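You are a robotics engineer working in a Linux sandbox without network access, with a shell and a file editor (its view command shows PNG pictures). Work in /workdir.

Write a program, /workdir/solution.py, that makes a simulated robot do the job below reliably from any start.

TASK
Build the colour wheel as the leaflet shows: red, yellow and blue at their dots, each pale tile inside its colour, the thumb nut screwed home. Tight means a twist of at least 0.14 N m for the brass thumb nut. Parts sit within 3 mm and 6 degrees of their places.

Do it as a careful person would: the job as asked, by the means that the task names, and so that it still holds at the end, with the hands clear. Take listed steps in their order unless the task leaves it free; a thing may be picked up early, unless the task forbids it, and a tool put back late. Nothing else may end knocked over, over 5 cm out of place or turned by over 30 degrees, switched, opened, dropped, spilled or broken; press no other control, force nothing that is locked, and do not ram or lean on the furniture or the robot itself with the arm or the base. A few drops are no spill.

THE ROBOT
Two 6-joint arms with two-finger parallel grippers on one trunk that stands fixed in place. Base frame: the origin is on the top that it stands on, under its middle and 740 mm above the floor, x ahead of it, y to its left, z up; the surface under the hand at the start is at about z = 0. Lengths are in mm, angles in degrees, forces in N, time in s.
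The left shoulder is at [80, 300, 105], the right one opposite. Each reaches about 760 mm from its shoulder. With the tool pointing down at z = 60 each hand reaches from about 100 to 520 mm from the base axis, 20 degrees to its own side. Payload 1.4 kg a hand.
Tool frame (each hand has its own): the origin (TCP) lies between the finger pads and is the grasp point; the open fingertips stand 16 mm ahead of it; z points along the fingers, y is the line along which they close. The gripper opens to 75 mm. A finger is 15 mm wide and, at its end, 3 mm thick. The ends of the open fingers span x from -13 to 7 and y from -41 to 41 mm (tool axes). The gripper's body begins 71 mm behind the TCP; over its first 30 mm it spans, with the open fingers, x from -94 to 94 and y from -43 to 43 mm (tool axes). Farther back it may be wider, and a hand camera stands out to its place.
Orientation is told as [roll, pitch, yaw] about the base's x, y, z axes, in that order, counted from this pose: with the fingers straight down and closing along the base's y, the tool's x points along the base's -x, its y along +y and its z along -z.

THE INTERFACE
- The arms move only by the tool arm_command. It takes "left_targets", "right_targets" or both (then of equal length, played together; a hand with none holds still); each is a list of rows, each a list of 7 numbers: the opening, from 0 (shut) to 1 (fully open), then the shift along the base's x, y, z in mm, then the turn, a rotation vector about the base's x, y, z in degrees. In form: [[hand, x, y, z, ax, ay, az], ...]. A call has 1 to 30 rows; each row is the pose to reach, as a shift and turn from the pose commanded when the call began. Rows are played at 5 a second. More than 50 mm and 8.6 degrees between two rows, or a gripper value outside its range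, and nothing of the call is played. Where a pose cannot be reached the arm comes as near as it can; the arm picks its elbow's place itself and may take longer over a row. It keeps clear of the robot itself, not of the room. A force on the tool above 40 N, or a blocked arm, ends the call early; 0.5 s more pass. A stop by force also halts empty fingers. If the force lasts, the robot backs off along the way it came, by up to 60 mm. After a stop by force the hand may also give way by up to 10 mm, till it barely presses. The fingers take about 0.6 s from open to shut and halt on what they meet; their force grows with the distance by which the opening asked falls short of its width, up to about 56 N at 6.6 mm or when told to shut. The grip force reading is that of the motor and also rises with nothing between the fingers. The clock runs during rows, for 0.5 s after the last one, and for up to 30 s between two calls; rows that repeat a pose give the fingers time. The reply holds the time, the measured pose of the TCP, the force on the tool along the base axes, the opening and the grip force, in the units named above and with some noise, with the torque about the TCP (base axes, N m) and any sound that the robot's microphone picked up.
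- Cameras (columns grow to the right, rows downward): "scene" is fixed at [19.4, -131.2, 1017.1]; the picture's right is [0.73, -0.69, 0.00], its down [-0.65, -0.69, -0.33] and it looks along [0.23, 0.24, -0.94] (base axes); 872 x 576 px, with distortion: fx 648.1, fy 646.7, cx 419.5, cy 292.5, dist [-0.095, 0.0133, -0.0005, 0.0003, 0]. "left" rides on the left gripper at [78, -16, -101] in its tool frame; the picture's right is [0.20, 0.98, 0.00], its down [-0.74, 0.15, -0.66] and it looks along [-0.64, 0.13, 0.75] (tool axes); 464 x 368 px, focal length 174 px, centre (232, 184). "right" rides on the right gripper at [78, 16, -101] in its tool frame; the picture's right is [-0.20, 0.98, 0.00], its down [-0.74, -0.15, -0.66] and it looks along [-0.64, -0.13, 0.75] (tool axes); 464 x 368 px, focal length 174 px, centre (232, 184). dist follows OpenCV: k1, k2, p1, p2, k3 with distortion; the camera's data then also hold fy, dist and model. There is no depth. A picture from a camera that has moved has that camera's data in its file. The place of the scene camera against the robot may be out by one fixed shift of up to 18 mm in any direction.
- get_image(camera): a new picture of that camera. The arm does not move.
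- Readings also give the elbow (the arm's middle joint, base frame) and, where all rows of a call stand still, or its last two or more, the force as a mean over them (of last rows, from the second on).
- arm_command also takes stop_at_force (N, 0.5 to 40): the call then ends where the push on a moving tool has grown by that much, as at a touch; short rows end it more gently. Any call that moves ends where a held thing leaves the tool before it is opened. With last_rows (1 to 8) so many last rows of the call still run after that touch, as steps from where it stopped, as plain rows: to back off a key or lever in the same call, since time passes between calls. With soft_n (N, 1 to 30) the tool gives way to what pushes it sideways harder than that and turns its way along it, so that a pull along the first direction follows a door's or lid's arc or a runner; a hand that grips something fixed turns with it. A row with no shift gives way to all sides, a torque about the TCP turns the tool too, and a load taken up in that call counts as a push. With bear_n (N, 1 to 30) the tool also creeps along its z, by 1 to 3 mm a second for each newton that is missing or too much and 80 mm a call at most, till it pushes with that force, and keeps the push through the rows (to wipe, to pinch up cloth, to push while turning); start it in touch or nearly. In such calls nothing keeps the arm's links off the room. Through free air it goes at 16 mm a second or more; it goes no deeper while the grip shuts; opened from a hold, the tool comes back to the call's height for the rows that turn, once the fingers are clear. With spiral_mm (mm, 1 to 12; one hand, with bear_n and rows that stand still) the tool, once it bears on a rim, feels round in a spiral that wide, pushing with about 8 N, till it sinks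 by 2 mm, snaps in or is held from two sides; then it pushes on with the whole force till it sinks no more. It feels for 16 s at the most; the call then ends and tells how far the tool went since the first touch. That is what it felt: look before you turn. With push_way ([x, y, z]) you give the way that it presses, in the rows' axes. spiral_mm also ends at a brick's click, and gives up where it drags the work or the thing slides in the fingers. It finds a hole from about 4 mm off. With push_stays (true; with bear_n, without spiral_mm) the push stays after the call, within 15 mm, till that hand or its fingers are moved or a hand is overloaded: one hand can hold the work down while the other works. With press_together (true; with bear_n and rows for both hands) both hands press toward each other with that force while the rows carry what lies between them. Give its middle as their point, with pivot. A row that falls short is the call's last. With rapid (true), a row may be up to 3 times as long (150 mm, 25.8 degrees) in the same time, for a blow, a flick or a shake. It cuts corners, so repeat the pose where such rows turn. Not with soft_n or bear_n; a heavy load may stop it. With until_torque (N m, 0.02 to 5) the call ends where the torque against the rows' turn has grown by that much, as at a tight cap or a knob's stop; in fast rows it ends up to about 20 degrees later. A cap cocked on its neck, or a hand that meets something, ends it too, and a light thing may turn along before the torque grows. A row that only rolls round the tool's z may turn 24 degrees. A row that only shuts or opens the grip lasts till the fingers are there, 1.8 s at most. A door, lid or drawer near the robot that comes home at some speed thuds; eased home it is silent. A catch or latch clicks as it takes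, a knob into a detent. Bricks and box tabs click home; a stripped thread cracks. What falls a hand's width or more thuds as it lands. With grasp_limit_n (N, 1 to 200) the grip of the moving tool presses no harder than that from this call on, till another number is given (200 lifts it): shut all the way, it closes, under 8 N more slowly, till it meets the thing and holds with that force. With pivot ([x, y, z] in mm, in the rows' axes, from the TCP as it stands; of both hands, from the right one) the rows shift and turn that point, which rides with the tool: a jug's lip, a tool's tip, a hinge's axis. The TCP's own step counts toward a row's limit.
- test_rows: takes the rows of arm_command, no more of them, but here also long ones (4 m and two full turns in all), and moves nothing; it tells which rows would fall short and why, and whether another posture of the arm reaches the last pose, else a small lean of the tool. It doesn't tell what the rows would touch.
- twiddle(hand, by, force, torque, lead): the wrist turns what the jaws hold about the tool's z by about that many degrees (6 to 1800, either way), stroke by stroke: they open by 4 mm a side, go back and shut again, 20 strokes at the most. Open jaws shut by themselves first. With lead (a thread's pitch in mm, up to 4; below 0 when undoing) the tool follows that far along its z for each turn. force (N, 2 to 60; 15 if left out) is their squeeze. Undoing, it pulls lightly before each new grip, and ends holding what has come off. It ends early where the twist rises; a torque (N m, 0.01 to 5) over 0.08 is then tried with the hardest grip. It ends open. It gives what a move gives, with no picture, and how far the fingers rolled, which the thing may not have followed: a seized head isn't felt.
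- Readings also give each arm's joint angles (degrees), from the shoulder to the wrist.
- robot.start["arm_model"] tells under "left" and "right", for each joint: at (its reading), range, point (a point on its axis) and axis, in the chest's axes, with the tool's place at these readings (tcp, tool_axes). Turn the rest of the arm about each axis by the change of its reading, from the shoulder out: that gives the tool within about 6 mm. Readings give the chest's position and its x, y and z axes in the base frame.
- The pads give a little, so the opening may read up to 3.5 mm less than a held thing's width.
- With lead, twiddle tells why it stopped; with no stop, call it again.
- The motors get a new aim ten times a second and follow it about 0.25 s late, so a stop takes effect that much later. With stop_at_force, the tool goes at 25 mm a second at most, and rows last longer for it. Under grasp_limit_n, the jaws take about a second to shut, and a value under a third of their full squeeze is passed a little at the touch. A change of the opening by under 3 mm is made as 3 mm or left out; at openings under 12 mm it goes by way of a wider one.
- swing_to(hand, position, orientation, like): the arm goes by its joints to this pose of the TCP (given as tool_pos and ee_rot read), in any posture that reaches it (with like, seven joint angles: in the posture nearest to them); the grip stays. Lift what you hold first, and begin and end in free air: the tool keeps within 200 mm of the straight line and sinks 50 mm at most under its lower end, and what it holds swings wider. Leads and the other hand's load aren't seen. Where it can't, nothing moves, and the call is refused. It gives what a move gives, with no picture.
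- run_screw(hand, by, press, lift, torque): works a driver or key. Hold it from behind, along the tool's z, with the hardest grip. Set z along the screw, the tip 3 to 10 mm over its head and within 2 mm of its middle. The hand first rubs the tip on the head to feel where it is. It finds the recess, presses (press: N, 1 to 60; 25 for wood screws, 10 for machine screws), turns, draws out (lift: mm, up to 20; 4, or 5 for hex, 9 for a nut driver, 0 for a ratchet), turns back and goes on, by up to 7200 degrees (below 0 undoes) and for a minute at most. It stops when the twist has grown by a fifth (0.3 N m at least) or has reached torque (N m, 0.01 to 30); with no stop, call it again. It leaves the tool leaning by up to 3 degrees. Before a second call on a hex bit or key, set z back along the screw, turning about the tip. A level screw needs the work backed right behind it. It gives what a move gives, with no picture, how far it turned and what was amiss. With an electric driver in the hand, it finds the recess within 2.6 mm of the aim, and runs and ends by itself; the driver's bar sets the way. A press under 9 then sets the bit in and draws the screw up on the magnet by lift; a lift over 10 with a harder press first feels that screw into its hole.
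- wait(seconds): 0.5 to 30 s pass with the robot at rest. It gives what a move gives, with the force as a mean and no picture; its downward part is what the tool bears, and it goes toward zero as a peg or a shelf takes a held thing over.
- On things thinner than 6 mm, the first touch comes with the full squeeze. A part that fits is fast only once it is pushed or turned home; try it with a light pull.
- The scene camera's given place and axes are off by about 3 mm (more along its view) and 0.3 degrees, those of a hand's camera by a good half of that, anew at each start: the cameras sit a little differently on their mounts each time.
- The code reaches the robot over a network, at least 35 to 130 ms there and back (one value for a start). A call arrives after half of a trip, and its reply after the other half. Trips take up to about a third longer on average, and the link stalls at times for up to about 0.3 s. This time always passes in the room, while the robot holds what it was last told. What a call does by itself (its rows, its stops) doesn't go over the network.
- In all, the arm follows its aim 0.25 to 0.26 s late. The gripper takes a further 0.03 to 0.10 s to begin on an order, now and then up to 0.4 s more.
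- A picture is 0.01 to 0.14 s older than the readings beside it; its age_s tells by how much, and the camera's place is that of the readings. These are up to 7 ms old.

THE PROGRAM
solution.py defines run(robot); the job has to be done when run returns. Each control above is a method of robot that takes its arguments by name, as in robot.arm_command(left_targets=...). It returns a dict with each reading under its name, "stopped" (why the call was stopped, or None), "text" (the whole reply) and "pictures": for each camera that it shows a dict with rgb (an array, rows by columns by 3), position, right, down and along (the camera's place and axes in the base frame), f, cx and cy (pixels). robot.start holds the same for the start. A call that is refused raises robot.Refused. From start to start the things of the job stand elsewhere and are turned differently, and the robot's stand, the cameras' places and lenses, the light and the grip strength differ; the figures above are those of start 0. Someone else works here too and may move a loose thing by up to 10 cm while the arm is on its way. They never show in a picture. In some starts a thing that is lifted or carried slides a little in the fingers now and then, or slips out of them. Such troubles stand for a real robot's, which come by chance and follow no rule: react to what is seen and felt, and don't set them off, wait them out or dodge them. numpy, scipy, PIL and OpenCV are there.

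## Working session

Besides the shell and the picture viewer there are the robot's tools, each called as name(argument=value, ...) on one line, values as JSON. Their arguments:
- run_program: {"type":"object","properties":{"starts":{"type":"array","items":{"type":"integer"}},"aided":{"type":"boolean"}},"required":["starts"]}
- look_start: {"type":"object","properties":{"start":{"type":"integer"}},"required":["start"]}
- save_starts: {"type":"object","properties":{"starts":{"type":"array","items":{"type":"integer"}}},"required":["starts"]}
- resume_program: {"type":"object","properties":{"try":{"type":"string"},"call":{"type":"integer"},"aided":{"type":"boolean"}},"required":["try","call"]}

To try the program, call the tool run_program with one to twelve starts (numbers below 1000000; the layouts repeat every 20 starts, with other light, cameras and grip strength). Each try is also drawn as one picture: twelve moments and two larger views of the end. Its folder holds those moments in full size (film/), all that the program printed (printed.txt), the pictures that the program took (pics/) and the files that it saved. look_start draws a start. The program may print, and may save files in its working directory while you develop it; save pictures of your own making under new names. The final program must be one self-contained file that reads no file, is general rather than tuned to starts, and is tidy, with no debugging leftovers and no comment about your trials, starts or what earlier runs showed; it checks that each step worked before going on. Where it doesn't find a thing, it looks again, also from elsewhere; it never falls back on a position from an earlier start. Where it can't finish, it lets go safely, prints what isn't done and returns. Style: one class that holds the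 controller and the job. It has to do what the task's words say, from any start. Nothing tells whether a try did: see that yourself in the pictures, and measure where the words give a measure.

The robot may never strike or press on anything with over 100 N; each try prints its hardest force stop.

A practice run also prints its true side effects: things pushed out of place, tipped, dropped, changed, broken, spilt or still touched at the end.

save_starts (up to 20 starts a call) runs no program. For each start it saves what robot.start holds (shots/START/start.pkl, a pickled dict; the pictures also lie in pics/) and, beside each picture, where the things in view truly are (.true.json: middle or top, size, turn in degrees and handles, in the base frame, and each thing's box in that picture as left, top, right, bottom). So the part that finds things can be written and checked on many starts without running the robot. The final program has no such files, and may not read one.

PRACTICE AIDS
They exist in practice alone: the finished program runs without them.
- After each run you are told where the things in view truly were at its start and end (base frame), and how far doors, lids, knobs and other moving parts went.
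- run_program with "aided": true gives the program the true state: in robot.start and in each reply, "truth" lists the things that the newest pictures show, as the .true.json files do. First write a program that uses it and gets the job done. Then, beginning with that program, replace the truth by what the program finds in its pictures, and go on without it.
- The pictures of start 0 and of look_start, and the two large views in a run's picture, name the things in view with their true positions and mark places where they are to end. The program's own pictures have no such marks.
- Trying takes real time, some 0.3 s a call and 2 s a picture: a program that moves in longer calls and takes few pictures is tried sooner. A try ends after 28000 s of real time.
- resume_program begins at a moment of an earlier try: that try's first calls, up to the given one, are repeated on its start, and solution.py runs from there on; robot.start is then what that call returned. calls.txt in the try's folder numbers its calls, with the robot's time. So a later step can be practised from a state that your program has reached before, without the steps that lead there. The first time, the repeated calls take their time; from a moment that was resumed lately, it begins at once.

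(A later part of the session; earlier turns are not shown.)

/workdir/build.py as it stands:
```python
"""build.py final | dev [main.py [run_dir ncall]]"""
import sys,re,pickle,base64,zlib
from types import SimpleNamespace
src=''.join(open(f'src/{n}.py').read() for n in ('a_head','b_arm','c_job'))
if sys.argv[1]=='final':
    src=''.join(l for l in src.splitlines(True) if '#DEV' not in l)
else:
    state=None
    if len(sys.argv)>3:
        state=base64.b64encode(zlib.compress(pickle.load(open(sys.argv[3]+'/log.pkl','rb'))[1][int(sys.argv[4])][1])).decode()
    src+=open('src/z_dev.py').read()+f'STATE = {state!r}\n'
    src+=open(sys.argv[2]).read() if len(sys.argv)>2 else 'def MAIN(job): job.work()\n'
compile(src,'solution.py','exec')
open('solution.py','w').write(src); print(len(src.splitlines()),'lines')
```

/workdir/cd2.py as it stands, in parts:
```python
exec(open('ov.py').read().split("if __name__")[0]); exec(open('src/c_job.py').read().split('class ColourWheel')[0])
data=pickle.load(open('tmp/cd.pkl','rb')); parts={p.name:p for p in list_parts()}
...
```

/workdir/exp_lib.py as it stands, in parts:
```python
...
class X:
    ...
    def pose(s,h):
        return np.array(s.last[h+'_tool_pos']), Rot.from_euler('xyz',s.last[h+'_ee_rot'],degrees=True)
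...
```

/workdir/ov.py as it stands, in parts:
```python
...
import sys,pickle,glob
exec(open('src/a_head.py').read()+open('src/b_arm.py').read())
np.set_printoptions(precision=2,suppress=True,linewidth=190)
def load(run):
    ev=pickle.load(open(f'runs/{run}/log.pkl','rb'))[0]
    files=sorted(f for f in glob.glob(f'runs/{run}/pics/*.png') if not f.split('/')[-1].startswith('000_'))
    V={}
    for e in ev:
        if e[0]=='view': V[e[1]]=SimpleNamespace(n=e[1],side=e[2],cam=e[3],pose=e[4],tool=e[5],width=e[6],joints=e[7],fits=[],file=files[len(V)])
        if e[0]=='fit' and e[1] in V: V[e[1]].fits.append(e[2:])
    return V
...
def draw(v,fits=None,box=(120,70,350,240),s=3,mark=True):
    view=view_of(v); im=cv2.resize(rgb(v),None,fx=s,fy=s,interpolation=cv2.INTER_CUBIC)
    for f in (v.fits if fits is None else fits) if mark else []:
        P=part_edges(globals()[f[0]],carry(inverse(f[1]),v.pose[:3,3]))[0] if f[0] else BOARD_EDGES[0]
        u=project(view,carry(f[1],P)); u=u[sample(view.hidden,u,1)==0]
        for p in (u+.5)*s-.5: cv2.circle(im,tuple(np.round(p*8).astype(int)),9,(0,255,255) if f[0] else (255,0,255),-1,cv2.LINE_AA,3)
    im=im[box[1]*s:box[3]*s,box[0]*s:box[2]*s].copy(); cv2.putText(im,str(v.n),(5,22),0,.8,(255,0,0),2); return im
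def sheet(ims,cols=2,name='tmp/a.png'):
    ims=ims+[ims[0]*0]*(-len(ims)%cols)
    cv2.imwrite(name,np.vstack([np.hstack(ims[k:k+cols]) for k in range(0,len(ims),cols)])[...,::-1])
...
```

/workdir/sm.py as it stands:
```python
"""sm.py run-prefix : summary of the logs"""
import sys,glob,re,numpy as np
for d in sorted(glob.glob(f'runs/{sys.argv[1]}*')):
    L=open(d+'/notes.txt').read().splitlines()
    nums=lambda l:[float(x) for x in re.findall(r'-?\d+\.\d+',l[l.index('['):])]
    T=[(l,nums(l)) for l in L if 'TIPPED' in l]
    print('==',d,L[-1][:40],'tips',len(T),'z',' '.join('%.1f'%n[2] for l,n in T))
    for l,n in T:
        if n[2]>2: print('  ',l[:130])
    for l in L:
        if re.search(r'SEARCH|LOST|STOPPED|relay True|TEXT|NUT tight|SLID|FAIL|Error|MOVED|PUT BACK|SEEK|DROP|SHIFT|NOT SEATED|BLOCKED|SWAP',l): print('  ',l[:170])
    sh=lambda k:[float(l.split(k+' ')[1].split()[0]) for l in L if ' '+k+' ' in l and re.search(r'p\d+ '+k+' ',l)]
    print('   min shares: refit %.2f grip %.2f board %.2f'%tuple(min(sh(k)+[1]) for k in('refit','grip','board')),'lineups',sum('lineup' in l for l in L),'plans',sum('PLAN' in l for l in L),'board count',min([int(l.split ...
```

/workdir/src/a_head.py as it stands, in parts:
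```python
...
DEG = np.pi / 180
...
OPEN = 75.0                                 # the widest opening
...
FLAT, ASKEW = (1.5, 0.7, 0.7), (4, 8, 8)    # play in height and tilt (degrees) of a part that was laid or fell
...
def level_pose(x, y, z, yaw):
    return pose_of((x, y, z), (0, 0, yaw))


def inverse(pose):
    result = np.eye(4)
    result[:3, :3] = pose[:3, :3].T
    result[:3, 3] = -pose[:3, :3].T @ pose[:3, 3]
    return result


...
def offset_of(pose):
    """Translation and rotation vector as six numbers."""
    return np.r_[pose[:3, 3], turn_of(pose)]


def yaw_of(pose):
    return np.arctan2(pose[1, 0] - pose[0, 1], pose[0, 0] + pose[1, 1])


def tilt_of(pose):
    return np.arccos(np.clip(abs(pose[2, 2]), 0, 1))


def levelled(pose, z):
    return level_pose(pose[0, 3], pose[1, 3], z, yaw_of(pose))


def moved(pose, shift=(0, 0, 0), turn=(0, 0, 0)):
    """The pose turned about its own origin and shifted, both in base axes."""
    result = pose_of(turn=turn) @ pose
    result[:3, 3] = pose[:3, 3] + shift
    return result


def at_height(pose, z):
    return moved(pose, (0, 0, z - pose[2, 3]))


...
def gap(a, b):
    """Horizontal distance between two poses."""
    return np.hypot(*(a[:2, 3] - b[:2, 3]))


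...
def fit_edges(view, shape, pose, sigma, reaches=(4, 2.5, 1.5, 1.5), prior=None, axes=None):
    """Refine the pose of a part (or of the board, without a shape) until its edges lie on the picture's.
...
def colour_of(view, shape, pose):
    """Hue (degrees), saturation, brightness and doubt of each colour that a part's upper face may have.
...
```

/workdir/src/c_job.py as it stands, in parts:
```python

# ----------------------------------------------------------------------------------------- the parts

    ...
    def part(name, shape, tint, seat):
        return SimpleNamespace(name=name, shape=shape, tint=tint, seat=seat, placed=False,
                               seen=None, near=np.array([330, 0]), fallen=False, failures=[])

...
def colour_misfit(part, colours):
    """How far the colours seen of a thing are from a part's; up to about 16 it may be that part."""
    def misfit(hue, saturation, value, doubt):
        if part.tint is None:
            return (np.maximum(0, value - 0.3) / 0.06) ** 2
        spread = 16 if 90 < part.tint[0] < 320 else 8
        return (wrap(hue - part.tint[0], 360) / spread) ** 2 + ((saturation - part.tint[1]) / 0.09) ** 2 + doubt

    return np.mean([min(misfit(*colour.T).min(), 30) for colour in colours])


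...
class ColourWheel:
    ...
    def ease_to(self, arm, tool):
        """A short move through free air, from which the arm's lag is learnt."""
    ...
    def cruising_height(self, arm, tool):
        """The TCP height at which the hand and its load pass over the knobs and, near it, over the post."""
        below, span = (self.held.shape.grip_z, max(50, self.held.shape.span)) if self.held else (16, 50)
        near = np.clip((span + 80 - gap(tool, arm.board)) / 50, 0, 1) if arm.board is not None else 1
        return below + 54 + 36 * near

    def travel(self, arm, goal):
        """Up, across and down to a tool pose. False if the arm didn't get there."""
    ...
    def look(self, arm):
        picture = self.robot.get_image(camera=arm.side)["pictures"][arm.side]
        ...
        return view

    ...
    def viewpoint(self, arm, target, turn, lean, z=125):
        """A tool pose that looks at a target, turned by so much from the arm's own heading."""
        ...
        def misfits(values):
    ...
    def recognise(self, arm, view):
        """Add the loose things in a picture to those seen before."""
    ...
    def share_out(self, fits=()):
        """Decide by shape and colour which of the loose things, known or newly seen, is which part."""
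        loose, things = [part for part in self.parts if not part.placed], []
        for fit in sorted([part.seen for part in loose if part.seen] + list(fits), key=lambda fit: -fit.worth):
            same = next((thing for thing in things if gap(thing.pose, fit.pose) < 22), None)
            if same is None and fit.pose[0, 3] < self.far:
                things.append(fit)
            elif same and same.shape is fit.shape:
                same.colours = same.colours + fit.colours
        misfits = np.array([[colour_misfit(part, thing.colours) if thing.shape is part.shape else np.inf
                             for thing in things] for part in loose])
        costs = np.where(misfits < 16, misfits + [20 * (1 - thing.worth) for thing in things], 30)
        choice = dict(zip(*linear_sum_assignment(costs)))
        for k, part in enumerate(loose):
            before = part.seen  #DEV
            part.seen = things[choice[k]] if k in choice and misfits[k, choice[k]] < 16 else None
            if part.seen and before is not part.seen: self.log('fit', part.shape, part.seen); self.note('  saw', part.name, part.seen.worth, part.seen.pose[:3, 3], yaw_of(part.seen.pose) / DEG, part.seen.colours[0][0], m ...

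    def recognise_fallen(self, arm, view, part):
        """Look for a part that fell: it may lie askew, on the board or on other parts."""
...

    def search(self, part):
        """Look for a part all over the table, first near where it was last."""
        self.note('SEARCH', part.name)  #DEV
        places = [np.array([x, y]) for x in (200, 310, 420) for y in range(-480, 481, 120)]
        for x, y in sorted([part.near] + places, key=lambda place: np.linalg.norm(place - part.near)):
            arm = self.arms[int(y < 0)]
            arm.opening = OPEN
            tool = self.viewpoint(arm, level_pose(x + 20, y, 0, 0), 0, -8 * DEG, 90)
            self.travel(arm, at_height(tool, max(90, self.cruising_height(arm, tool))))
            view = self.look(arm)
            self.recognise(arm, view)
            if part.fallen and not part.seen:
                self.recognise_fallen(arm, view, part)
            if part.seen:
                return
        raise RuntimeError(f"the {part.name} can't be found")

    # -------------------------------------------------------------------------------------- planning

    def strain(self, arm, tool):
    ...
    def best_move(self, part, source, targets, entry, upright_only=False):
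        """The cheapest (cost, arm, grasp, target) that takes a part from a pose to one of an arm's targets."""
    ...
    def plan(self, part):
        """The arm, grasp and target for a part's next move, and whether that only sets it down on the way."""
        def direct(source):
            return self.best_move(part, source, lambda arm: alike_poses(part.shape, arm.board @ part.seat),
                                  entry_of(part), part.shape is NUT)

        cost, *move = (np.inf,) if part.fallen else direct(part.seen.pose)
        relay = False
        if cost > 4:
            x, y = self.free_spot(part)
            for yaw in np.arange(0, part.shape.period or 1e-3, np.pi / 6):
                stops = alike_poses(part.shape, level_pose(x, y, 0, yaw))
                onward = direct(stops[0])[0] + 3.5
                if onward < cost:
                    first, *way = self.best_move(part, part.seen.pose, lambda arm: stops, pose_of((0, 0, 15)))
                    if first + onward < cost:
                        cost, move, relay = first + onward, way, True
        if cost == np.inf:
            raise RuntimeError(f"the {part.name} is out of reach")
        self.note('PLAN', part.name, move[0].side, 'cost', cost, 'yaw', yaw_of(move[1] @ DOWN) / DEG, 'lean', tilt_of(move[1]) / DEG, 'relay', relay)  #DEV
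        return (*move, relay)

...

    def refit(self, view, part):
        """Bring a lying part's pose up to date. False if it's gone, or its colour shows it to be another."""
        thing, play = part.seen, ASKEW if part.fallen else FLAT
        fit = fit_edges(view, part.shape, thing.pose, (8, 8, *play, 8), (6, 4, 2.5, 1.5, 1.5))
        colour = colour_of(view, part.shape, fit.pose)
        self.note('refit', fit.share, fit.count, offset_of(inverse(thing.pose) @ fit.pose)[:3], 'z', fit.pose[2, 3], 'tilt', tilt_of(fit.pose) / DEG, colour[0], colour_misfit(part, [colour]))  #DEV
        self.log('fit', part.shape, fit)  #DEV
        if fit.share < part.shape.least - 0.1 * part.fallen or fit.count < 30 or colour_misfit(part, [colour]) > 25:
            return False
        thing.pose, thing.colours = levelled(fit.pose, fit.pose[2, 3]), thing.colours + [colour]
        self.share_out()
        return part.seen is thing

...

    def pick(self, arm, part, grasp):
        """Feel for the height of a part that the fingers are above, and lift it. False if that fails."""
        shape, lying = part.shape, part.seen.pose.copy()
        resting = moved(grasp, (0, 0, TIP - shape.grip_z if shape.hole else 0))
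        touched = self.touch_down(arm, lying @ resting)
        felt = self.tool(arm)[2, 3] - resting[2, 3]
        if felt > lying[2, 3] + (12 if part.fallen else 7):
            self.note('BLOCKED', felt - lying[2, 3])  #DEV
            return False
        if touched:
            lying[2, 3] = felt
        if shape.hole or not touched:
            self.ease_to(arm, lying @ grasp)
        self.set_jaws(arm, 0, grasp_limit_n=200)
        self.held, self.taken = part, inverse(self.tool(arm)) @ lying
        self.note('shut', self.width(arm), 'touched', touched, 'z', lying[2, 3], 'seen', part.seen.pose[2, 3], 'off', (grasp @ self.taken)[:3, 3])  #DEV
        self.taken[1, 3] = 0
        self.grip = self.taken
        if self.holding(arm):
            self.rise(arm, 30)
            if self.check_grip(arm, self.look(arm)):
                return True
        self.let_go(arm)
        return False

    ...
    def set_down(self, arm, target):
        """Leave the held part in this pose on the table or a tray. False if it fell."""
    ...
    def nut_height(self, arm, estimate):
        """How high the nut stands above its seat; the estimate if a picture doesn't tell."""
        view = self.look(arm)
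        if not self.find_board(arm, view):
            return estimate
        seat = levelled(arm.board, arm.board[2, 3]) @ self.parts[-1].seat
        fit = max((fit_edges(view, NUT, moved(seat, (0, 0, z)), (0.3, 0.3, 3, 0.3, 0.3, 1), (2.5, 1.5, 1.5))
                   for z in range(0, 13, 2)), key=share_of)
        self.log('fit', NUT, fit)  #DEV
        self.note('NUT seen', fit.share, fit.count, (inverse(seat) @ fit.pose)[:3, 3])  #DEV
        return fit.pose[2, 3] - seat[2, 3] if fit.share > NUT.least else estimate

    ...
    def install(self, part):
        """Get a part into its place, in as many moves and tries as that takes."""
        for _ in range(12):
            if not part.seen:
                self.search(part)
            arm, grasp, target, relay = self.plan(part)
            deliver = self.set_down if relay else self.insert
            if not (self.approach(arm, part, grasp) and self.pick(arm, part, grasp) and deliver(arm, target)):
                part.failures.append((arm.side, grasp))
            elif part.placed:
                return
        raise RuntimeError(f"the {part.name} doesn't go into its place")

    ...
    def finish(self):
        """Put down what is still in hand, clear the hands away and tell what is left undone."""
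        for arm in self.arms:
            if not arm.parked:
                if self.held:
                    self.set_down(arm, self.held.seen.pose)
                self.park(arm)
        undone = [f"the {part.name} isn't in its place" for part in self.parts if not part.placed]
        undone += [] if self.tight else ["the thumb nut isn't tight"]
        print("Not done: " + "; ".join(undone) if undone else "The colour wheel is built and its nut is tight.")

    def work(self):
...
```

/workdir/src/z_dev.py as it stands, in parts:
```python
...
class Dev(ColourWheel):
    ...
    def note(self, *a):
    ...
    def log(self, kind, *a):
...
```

View /workdir/tmp/a.png

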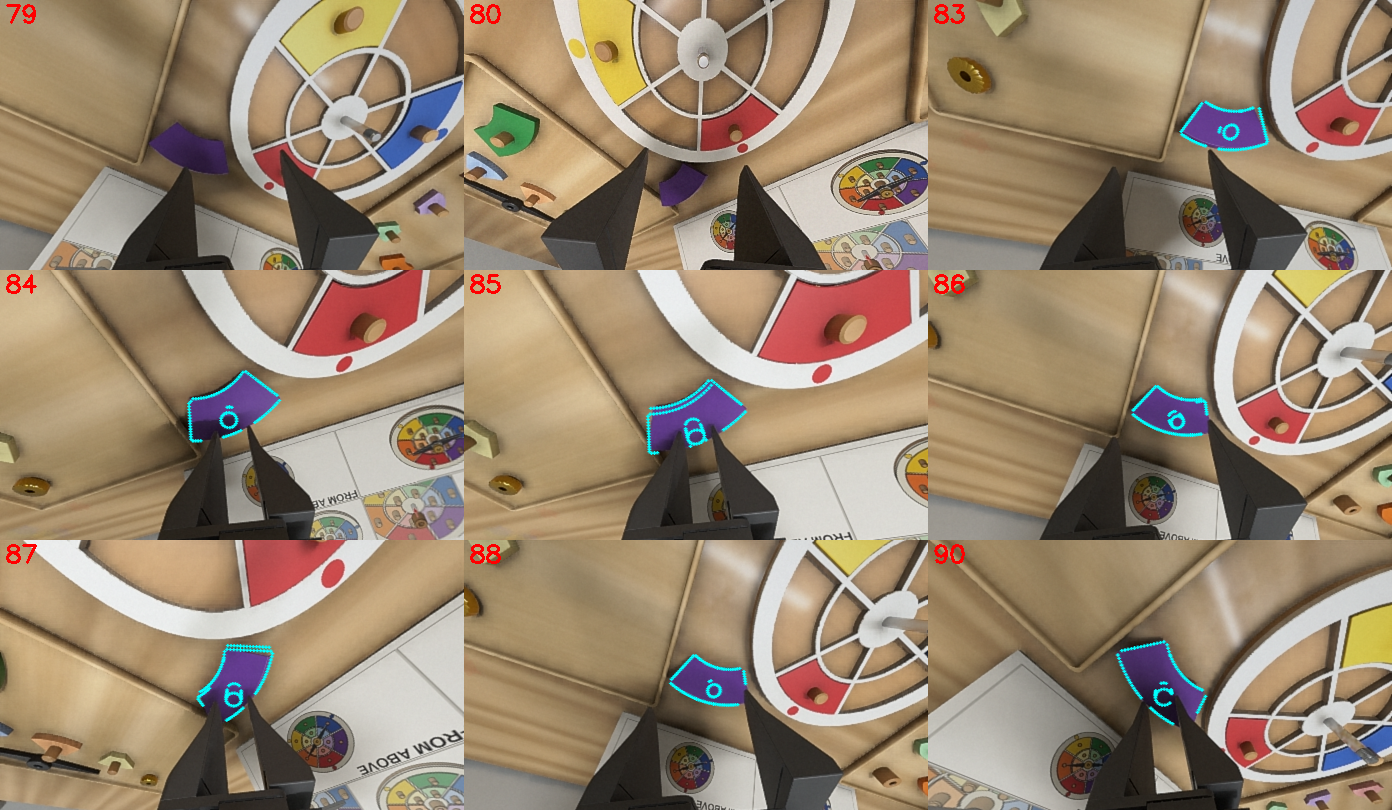

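```bash
cd /workdir && python3 - <<'E'
exec(open('ov.py').read().split("if __name__")[0])
V=load('013_start37'); W=load('013_start29')
sheet([draw(V[n],box=(0,0,464,270),s=1) for n in (40,41,42)]+[draw(W[n],box=(0,0,464,270),s=1) for n in (177,178,179,180,181,182)],3)
E
grep -v "ease miss" runs/013_start29/notes.txt | awk '$1>=1134 && $1<=1200' | cut -c1-170 | head -30
```

```text
1134.2 c488 p173 DROP pale green tile [350.00 -64.90 121.90]
1139.1 c489 p173 STOPPED SIMULATED DROP
1139.1 c490 p174 PUT BACK pale green tile
1139.1 c490 p174 LOST pale green tile 0.00 [358.44 -63.16 91.40]
1141.9 c492 p174 SEARCH pale green tile
1155.5 c496 p175   fallen? 0.90 0.90 [358.81 -59.17 17.40] [4.11 -2.42 -179.54] 0.03
1155.5 c496 p175   fallen? 0.91 0.91 [358.58 -59.33 18.03] [4.00 -2.42 -179.38] 0.03
1155.5 c496 p175   fallen? 0.98 0.98 [357.31 -59.28 19.91] [1.47 0.19 -176.84] 0.05
1155.5 c496 p175 PLAN pale green tile right cost 3.98 yaw -60.00 lean 0.00 relay True
1166.5 c498 p176 refit 0.95 125 [-0.92 -0.02 0.40] z 20.32 tilt 1.11 [108.83 0.22 0.66 0.00] 0.61
1170.0 c500 p177 refit 0.88 103 [0.20 -0.07 -0.79] z 19.53 tilt 1.65 [113.79 0.21 0.67 0.00] 0.23
1174.0 c502 p177 shut 11.60 touched True z 21.34 seen 19.53 off [0.98 0.35 -0.09]
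1175.6 c504 p178 grip 0.82 66 change [-0.73 1.59 0.01 -0.11 0.11 -0.16] at [1.55 0.17 26.10] loose 0.83 [1.63 0.13 25.33] [0.80 -1.74 0.09] true dz -0.0 tilt 1
1189.0 c509 p178 PLAN pale green tile right cost 0.33 yaw -45.00 lean 0.00 relay False
1191.4 c511 p179 refit 0.62 128 [-1.02 -2.32 -0.34] z 3.66 tilt 0.20 [110.00 0.21 0.74 0.00] 0.49
1195.1 c513 p180 refit 0.51 102 [2.14 -0.03 -0.77] z 2.90 tilt 0.04 [85.78 0.23 0.51 0.00] 4.97
1195.1 c513 p180 MOVED pale green tile 1
1195.1 c513 p180 SEARCH pale green tile
```

View /workdir/tmp/a.png

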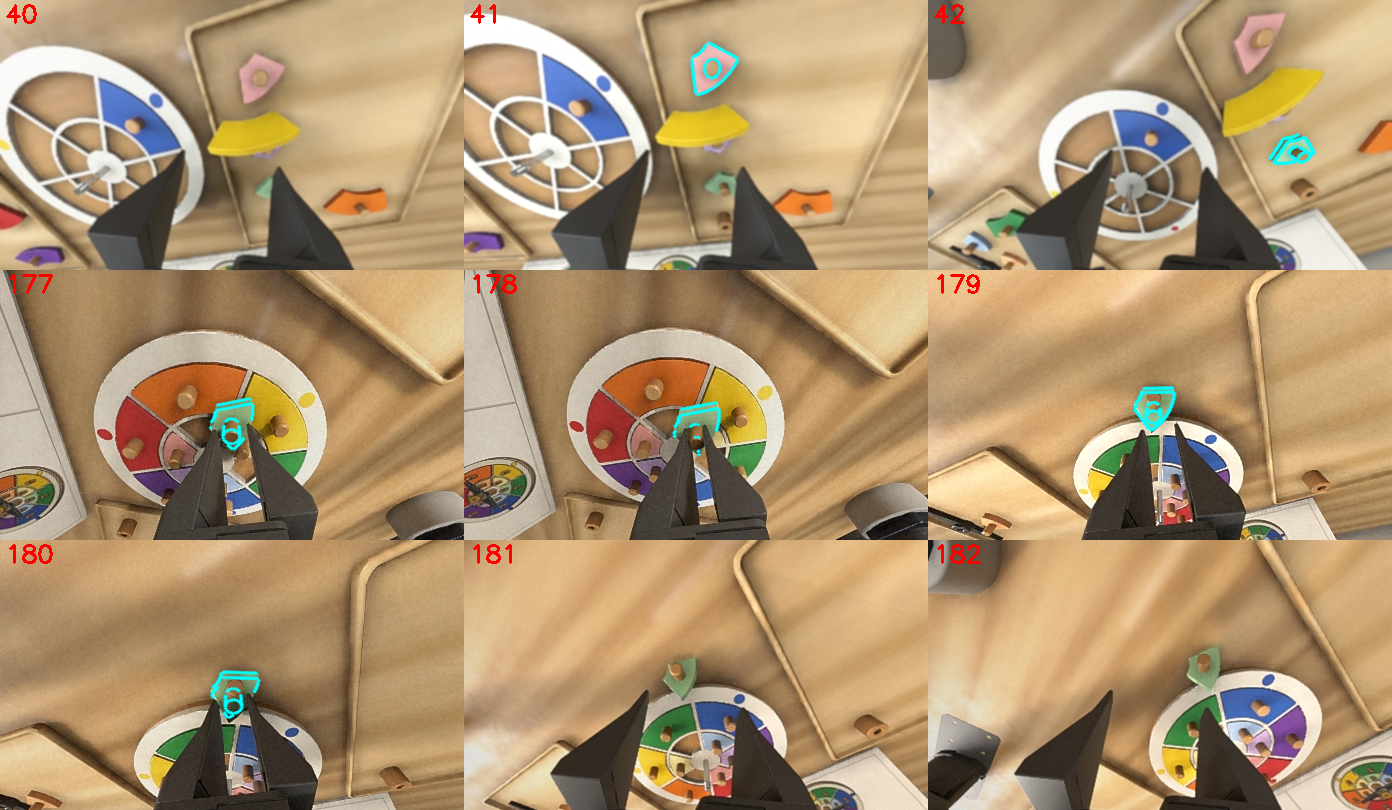

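```bash
cd /workdir && f(){ grep -v -E "ease miss|SEARCH|STOPPED" runs/$1/notes.txt | awk -v a=$2 -v b=$3 '$1>=a && $1<=b' | cut -c1-150; }; f 013_start26 132 240 | head -40; echo; f 013_start26 292 400 | head -24; echo;  f 013_start29 668 750 | head -24; python3 - <<'E'
exec(open('ov.py').read().split("if __name__")[0])
V=load('013_start26'); W=load('013_start29')
sheet([draw(V[n],box=(0,0,464,270),s=1) for n in (29,30,31,44,45,46)]+[draw(W[n],box=(0,0,464,270),s=1) for n in (117,119,120)],3)
E
```

```text
 132.3 c59 p24 PUT BACK large blue tile
 132.3 c59 p24 LOST large blue tile 0.00 [304.30 366.62 51.28]
 138.9 c63 p25   saw large blue tile 1.00 [301.84 370.83 2.75] 17.99 [222.28 0.58 0.74 0.00] 0.24 
 138.9 c63 p25 PLAN large blue tile left cost 3.76 yaw 45.00 lean 0.00 relay True
 148.7 c65 p26 refit 1.00 129 [1.76 0.66 -1.97] z 0.79 tilt 1.76 [222.88 0.61 0.69 0.00] 0.02
 152.4 c67 p27 refit 0.98 122 [-0.12 -0.60 0.18] z 0.96 tilt 1.87 [222.65 0.65 0.60 0.00] 0.09
 156.7 c69 p27 shut 11.50 touched True z 2.00 seen 0.96 off [-0.95 1.07 -0.10]
 158.3 c71 p28 grip 0.92 87 change [-1.60 -1.42 -0.25 0.14 -0.14 -2.72] at [2.05 0.12 26.34] loose 0.95 [1.73 0.17 26.77] [0.02 -0.87 2.59] true dz 2.
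 169.5 c75 p28 PLAN large blue tile right cost 0.15 yaw 45.00 lean 0.00 relay False
 179.9 c78 p29 refit 0.32 140 [-3.02 4.90 1.11] z 4.23 tilt 0.82 [221.47 0.55 0.66 0.00] 0.61
 179.9 c78 p29 MOVED large blue tile 0
 179.9 c78 p29   saw large blue tile 0.93 [111.92 -61.28 0.36] -30.43 [222.23 0.60 0.75 0.00] 0.05 
 179.9 c78 p29   saw large green tile 0.97 [203.05 -185.67 2.11] -6.16 [125.37 0.48 0.47 0.00] 1.48 
 179.9 c78 p29 PLAN large blue tile left cost 0.17 yaw -120.00 lean 0.00 relay False
 196.8 c82 p30 refit 0.51 106 [1.88 -1.83 2.71] z 3.06 tilt 0.89 [217.48 0.42 0.38 0.00] 5.23
 196.8 c82 p30 MOVED large blue tile 0
 196.8 c82 p30   saw large blue tile 0.82 [108.16 -73.07 3.85] -30.02 [222.48 0.65 0.42 0.00] 0.10 
 196.8 c82 p30 PLAN large blue tile right cost 3.15 yaw 45.00 lean 0.00 relay False
 213.9 c86 p31 refit 0.31 134 [-3.56 7.34 0.80] z 4.61 tilt 1.19 [222.18 0.56 0.65 0.00] 0.50
 213.9 c86 p31 MOVED large blue tile 0
 213.9 c86 p31   saw large blue tile 0.91 [111.52 -61.24 0.32] -30.49 [222.17 0.60 0.72 0.00] 0.07 
 213.9 c86 p31 PLAN large blue tile left cost 2.14 yaw -45.00 lean 10.00 relay False
 226.5 c89 p32 refit 0.27 147 [1.04 -5.11 2.31] z 2.58 tilt 1.24 [222.10 0.46 0.30 0.00] 3.09
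 226.5 c89 p32 MOVED large blue tile 0
 226.5 c89 p32   saw large blue tile 0.90 [109.51 -74.08 2.84] -29.72 [223.10 0.59 0.37 0.00] 0.13 
 226.5 c89 p32 PLAN large blue tile left cost 3.17 yaw -120.00 lean 0.00 relay False
 232.9 c91 p33 refit 0.95 101 [-1.51 -1.17 -0.85] z 1.99 tilt 1.65 [221.59 0.67 0.46 0.00] 0.26
 236.7 c93 p34 refit 0.91 92 [0.10 0.55 0.09] z 2.08 tilt 1.41 [222.97 0.61 0.67 0.00] 0.01

 292.6 c119 p43 PUT BACK large yellow tile
 292.6 c119 p43 LOST large yellow tile 0.00 [221.23 -13.92 91.07]
 305.2 c124 p44   saw large red tile 0.99 [299.06 -186.71 2.79] 8.43 [359.98 0.66 0.74 0.00] 0.78 
 305.2 c124 p44   fallen? 0.94 0.94 [222.21 -17.61 15.69] [-11.43 -7.91 -137.01] 0.01
 305.2 c124 p44   fallen? 0.93 0.94 [222.12 -17.70 16.11] [-11.58 -7.90 -137.01] 0.01
 305.2 c124 p44   fallen? 0.95 0.95 [222.10 -17.74 16.30] [-11.58 -7.99 -137.06] 0.01
 305.2 c124 p44 PLAN large yellow tile left cost 3.76 yaw 135.00 lean 0.00 relay True
 323.9 c127 p45 refit 0.47 125 [4.08 0.75 5.03] z 22.02 tilt 5.09 [47.94 0.71 0.83 0.00] 0.12
 323.9 c127 p45 MOVED large yellow tile 0
 335.8 c130 p46   saw large red tile 0.99 [298.98 -186.72 2.61] 8.54 [0.11 0.66 0.74 0.00] 0.57 
 335.8 c130 p46   fallen? 0.93 0.95 [221.92 -17.62 15.81] [-11.34 -8.03 -136.95] 0.00
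 335.8 c130 p46   fallen? 0.93 0.94 [221.89 -17.69 15.99] [-11.44 -7.97 -136.88] 0.00
 335.8 c130 p46   fallen? 0.94 0.95 [221.88 -17.71 16.12] [-11.39 -7.99 -136.94] 0.00
 335.8 c130 p46 PLAN large yellow tile left cost 3.76 yaw 15.00 lean 0.00 relay True
 356.3 c134 p47 refit 0.36 145 [-0.57 -0.26 -1.45] z 14.58 tilt 5.12 [45.63 0.63 0.45 0.00] 1.61
 356.3 c134 p47 MOVED large yellow tile 0
 372.5 c138 p48   fallen? 0.93 0.94 [221.90 -17.94 15.75] [-11.27 -8.50 -137.19] 0.02
 372.5 c138 p48   fallen? 0.93 0.95 [221.83 -18.05 16.04] [-11.56 -8.47 -137.07] 0.02
 372.5 c138 p48   fallen? 0.93 0.94 [221.75 -18.09 16.38] [-11.65 -8.25 -137.04] 0.01
 372.5 c138 p48 PLAN large yellow tile left cost 3.77 yaw -15.00 lean 0.00 relay True
 392.1 c142 p49 refit 0.48 121 [1.42 -2.00 1.42] z 17.60 tilt 22.88 [41.64 0.69 0.43 0.00] 1.13
 392.1 c142 p49 MOVED large yellow tile 0

 668.7 c316 p116 PUT BACK pale yellow tile
 668.7 c316 p116 LOST pale yellow tile 0.00 [335.23 -41.08 34.26]
 676.3 c320 p117   fallen? 0.74 0.74 [396.62 -3.15 7.13] [5.65 -3.90 2.73] 6.36
 676.3 c320 p117   fallen? 0.64 0.72 [344.53 -33.78 5.86] [10.04 -2.80 -119.99] 1.42
 676.3 c320 p117   fallen? 0.72 0.73 [343.83 -34.21 8.08] [11.95 -1.60 -119.89] 1.31
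 676.3 c320 p117   fallen? 0.79 0.79 [334.69 -42.64 21.05] [13.63 -1.34 -118.54] 0.19
 676.3 c320 p117 PLAN pale yellow tile right cost 3.73 yaw 105.00 lean 0.00 relay True
 687.0 c322 p118 refit 0.61 115 [0.23 0.01 -1.66] z 19.39 tilt 12.28 [51.23 0.32 0.65 0.00] 0.10
 690.4 c324 p119 refit 0.44 84 [-0.35 -5.34 5.97] z 25.37 tilt 3.94 [49.81 0.32 0.74 0.00] 0.19
 690.4 c324 p119 MOVED pale yellow tile 1
 696.2 c326 p120   fallen? 0.69 0.69 [342.77 -31.16 -0.06] [1.47 -0.12 -117.48] 0.80
 696.2 c326 p120   fallen? 0.66 0.66 [341.14 -32.38 3.54] [-2.11 0.29 -116.64] 0.88
 696.2 c326 p120   fallen? 0.80 0.80 [333.29 -42.23 24.35] [11.84 -0.65 -118.54] 0.14
 696.2 c326 p120 PLAN pale yellow tile right cost 3.74 yaw -105.00 lean 0.00 relay True
 708.9 c328 p121 refit 0.49 111 [-3.53 2.54 -6.14] z 19.05 tilt 22.46 [43.73 0.39 0.70 0.00] 2.33
 708.9 c328 p121 MOVED pale yellow tile 0
 715.1 c330 p122   fallen? 0.76 0.76 [344.10 -33.24 -1.23] [3.43 1.95 -117.91] 0.68
 715.1 c330 p122   fallen? 0.69 0.69 [336.49 -35.26 16.68] [0.80 9.05 -118.04] 0.26
 715.1 c330 p122   fallen? 0.70 0.70 [344.94 -34.53 8.48] [10.90 -1.14 -121.32] 0.76
 715.1 c330 p122 PLAN pale yellow tile left cost 3.81 yaw -30.00 lean 0.00 relay True
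 735.8 c334 p123 refit 0.58 92 [0.03 -4.63 5.27] z 4.03 tilt 9.15 [37.72 0.13 0.67 0.00] 6.23
 739.2 c336 p124 refit 0.32 96 [-1.55 -1.29 -0.33] z 3.70 tilt 8.70 [41.62 0.37 0.42 0.00] 2.43
 739.2 c336 p124 MOVED pale yellow tile 1
```

View /workdir/tmp/a.png

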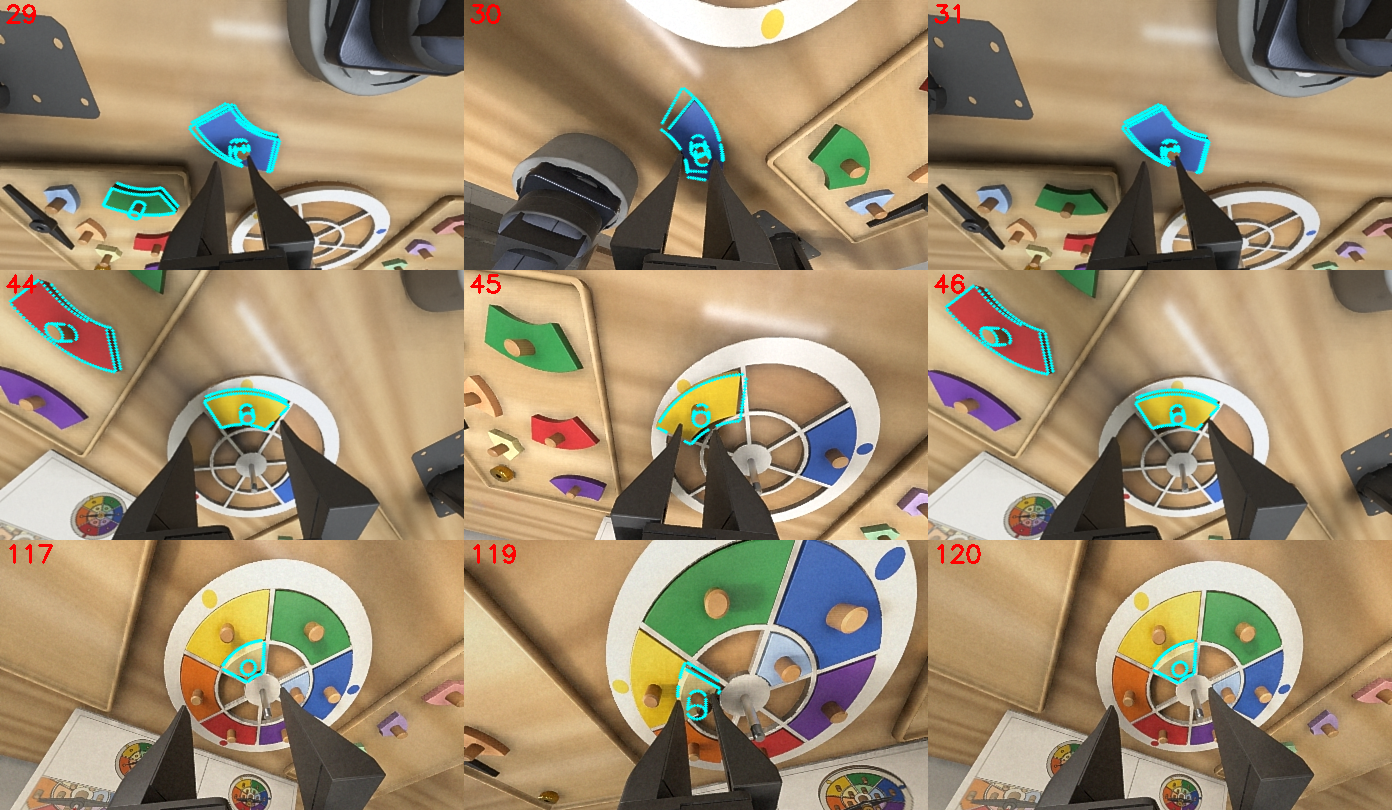

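```bash
cd /workdir && python3 - <<'E'
A='src/a_head.py'; s=open(A).read()
def swap(first, nxt, new):
    global s
    a=s.index(first); b=s.index(nxt,a+1); s=s[:a]+new+s[b:]
def sub(old,new,n=1):
    global s
    assert s.count(old)==n,(s.count(old),old); s=s.replace(old,new)
sub('''def levelled(pose, z):
    return level_pose(pose[0, 3], pose[1, 3], z, yaw_of(pose))''','''def levelled(pose, z=None):
    """The pose without its tilt, perhaps at another height."""
    return level_pose(pose[0, 3], pose[1, 3], pose[2, 3] if z is None else z, yaw_of(pose))''')
open(A,'w').write(s)
C='src/c_job.py'; s=open(C).read()
swap('    def refit(self','    def pick(self','''    def refit(self, view, part, slack):
        """Bring a lying part's pose up to date if it is still there, give or take the slack."""
        thing, play = part.seen, ASKEW if part.fallen else FLAT
        steps = {0, -slack, slack}
        fit = max((fit_edges(view, part.shape, moved(thing.pose, shift), (8, 8, *play, 8), (6, 4, 2.5, 1.5, 1.5))
                   for shift in product(steps, steps, steps if part.fallen else [0])), key=share_of)
        colour = colour_of(view, part.shape, fit.pose)
        self.note('refit', fit.share, fit.count, offset_of(inverse(thing.pose) @ fit.pose)[:3], 'z', fit.pose[2, 3], 'tilt', tilt_of(fit.pose) / DEG, colour[0], colour_misfit(part, [colour]))  #DEV
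        self.log('fit', part.shape, fit)  #DEV
        if fit.share < part.shape.least or fit.count < 30 or colour_misfit(part, [colour]) > 25:
            return False
        thing.pose, thing.colours = fit.pose if part.fallen else levelled(fit.pose), thing.colours + [colour]
        return True

    def approach(self, arm, part, grasp):
        """Bring the open fingers just above a part's grip, following it in pictures. False if it isn't there."""
        def above(height):
            return moved(levelled(thing.pose) @ grasp, (0, 0, height))

        thing = part.seen
        arm.opening, part.near = 2 * part.shape.radius + 11, thing.pose[:2, 3]
        self.travel(arm, above(32))
        view = self.look(arm)
        if not self.refit(view, part, 9):
            self.note('MOVED', part.name)  #DEV
            part.seen = None
            self.recognise(arm, view)
            return False
        if gap(self.tool(arm), above(32)) > 7:
            self.ease_to(arm, above(28))
        for tolerance in (2.5, 2.5, 4):
            self.ease_to(arm, above(8))
            self.refit(self.look(arm), part, 0)
            if gap(self.tool(arm), above(8)) < tolerance:
                self.share_out()
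                return part.seen is thing
        self.note('NO APPROACH')  #DEV
        return False

''')
sub('shape, lying = part.shape, part.seen.pose.copy()','shape, lying = part.shape, levelled(part.seen.pose)')
sub('self.best_move(part, part.seen.pose, lambda arm: stops','self.best_move(part, lying, lambda arm: stops')
sub('''        cost, *move = (np.inf,) if part.fallen else direct(part.seen.pose)
        relay = False
''','''        lying, relay = levelled(part.seen.pose), False
        cost, *move = (np.inf,) if part.fallen else direct(lying)
''')
sub('levelled(arm.board, arm.board[2, 3])','levelled(arm.board)')
sub('self.set_down(arm, self.held.seen.pose)','self.set_down(arm, levelled(self.held.seen.pose))')
swap('    def search(self','    # ------','''    def search(self, part):
        """Look for a part all over the table, first near where it was last; then once more, as if it had fallen."""
        self.note('SEARCH', part.name)  #DEV
        places = [part.near] + [np.array([x, y]) for x in (200, 310, 420) for y in range(-480, 481, 120)]
        places.sort(key=lambda place: np.linalg.norm(place - part.near))
        for part.fallen, (x, y) in product((part.fallen, True), places):
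            arm = self.arms[int(y < 0)]
            arm.opening = OPEN
            tool = self.viewpoint(arm, level_pose(x + 20, y, 0, 0), 0, -8 * DEG, 90)
            self.travel(arm, at_height(tool, max(90, self.cruising_height(arm, tool))))
            view = self.look(arm)
            self.recognise(arm, view)
            if part.fallen and not part.seen:
                self.recognise_fallen(arm, view, part)
            if part.seen:
                return
        raise RuntimeError(f"the {part.name} can't be found")

'''.replace('''        for part.fallen, (x, y) in product((part.fallen, True), places):
            arm = self.arms[int(y < 0)]
            arm.opening = OPEN
''','''        for fallen, (x, y) in product((part.fallen, True), places):
            arm = self.arms[int(y < 0)]
            arm.opening, part.fallen = OPEN, fallen
'''))
sub('for _ in range(12):','for _ in range(14):')
open(C,'w').write(s)
t=open('sm.py').read().replace("|SWAP'","|SWAP|NO APP'"); open('sm.py','w').write(t)
E
grep -v -E "ease miss|SEARCH|STOPPED" runs/013_start22/notes.txt | grep -B12 -A2 SWAP | cut -c1-150;  grep "saw pale green" runs/013_start22/notes.txt | cut -c1-150; grep -h "seated" runs/013*/notes.txt | awk '{for(i=5;i<=NF;i++) if($i ~ /^[01]\.[0-9]+$/){print $i, $5; break}}' | sort -g | head -8
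```

```text
 115.4 c50 p21 rim True [-37.69 -97.74 15.76]
 115.4 c50 p21 calib right [-0.00 0.66 0.34 -1.73 0.83 2.58] [-0.54 -1.88 -4.03] [-6.05 0.36 3.29] worst 4.07 board [253.25 109.44 19.54] -3.77
 120.8 c53 p22   saw large red tile 0.87 [295.65 -142.78 1.37] 15.77 [357.14 0.57 1.00 0.00] 0.55 
 120.8 c53 p22   saw large purple tile 0.99 [390.30 -133.14 0.60] -167.16 [266.52 0.52 0.75 0.00] 0.02 
 120.8 c53 p22   saw pale yellow tile 0.94 [344.53 -231.90 2.38] -72.68 [66.82 0.20 1.02 0.00] 0.87 
 120.8 c53 p22   saw pale orange tile 0.94 [274.22 -242.66 0.62] 101.62 [43.72 0.26 1.00 0.00] 2.41 
 120.8 c53 p22   saw thumb nut 0.76 [411.48 -261.93 2.67] -0.00 [42.59 0.72 0.66 0.00] 0.43 
 126.1 c55 p23   saw large red tile 0.90 [294.54 -141.12 1.73] 15.46 [359.87 0.64 0.75 0.00] 0.28 
 126.1 c55 p23   saw large green tile 0.93 [196.45 -153.26 4.45] 1.49 [136.87 0.49 0.75 0.00] 0.12 
 126.1 c55 p23   saw pale blue tile 0.92 [203.83 -249.14 4.00] 78.00 [219.46 0.29 1.14 0.00] 0.04 
 126.1 c55 p23   saw pale orange tile 0.96 [273.98 -240.21 2.64] 102.77 [27.29 0.43 0.95 0.00] 1.39 
 126.1 c55 p23   saw pointer 0.92 [267.09 -301.21 1.54] 8.24 [13.26 0.13 0.37 0.00] 1.43 
 137.0 c59 p25   saw pale green tile 0.95 [363.79 -210.63 2.20] -78.98 [105.16 0.09 1.07 0.00] 0.69 SWAP
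 137.0 c59 p25 CHECKPOINT before large blue tile
 137.0 c59 p25 PLAN large blue tile left cost 0.15 yaw -75.00 lean 0.00 relay False
  38.4 c18 p7   saw pale green tile 0.96 [327.73 310.55 0.31] -19.39 [141.58 0.20 0.99 0.00] 1.66 
 137.0 c59 p25   saw pale green tile 0.95 [363.79 -210.63 2.20] -78.98 [105.16 0.09 1.07 0.00] 0.69 SWAP
 877.4 c362 p124   saw pale green tile 0.94 [327.15 310.82 1.23] -19.91 [135.30 0.19 0.96 0.00] 0.80 
0.48 pale
0.54 pale
0.55 large
0.57 pale
0.59 pale
0.59 pale
0.60 large
0.61 large
```

```bash
cd /workdir && python3 - <<'E'
C='src/c_job.py'; s=open(C).read()
def sub(old,new,n=1):
    global s
    assert s.count(old)==n,(s.count(old),old); s=s.replace(old,new)
sub('''    return np.mean([min(misfit(*colour.T).min(), 30) for colour in colours])
''','''    return np.average([min(misfit(*colour.T).min(), 30) for colour in colours],
                      weights=[len(colour) ** -0.5 for colour in colours])
''')
sub('''        costs = np.where(misfits < 16, misfits + [20 * (1 - thing.worth) for thing in things], 30)
''','''        likely = misfits < np.minimum(16, misfits.min(0) + 4)
        costs = np.where(likely, misfits + [20 * (1 - thing.worth) for thing in things], 30)
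''')
sub('if k in choice and misfits[k, choice[k]] < 16 else None','if k in choice and likely[k, choice[k]] else None')
open(C,'w').write(s)
E
cat > tmp/chaos.py <<'E'
def MAIN(job):
    job.robot.drop = 0.07; job.shift = 0.05
    job.work()
E
python3 build.py dev tmp/chaos.py
```

```text
1469 lines
```

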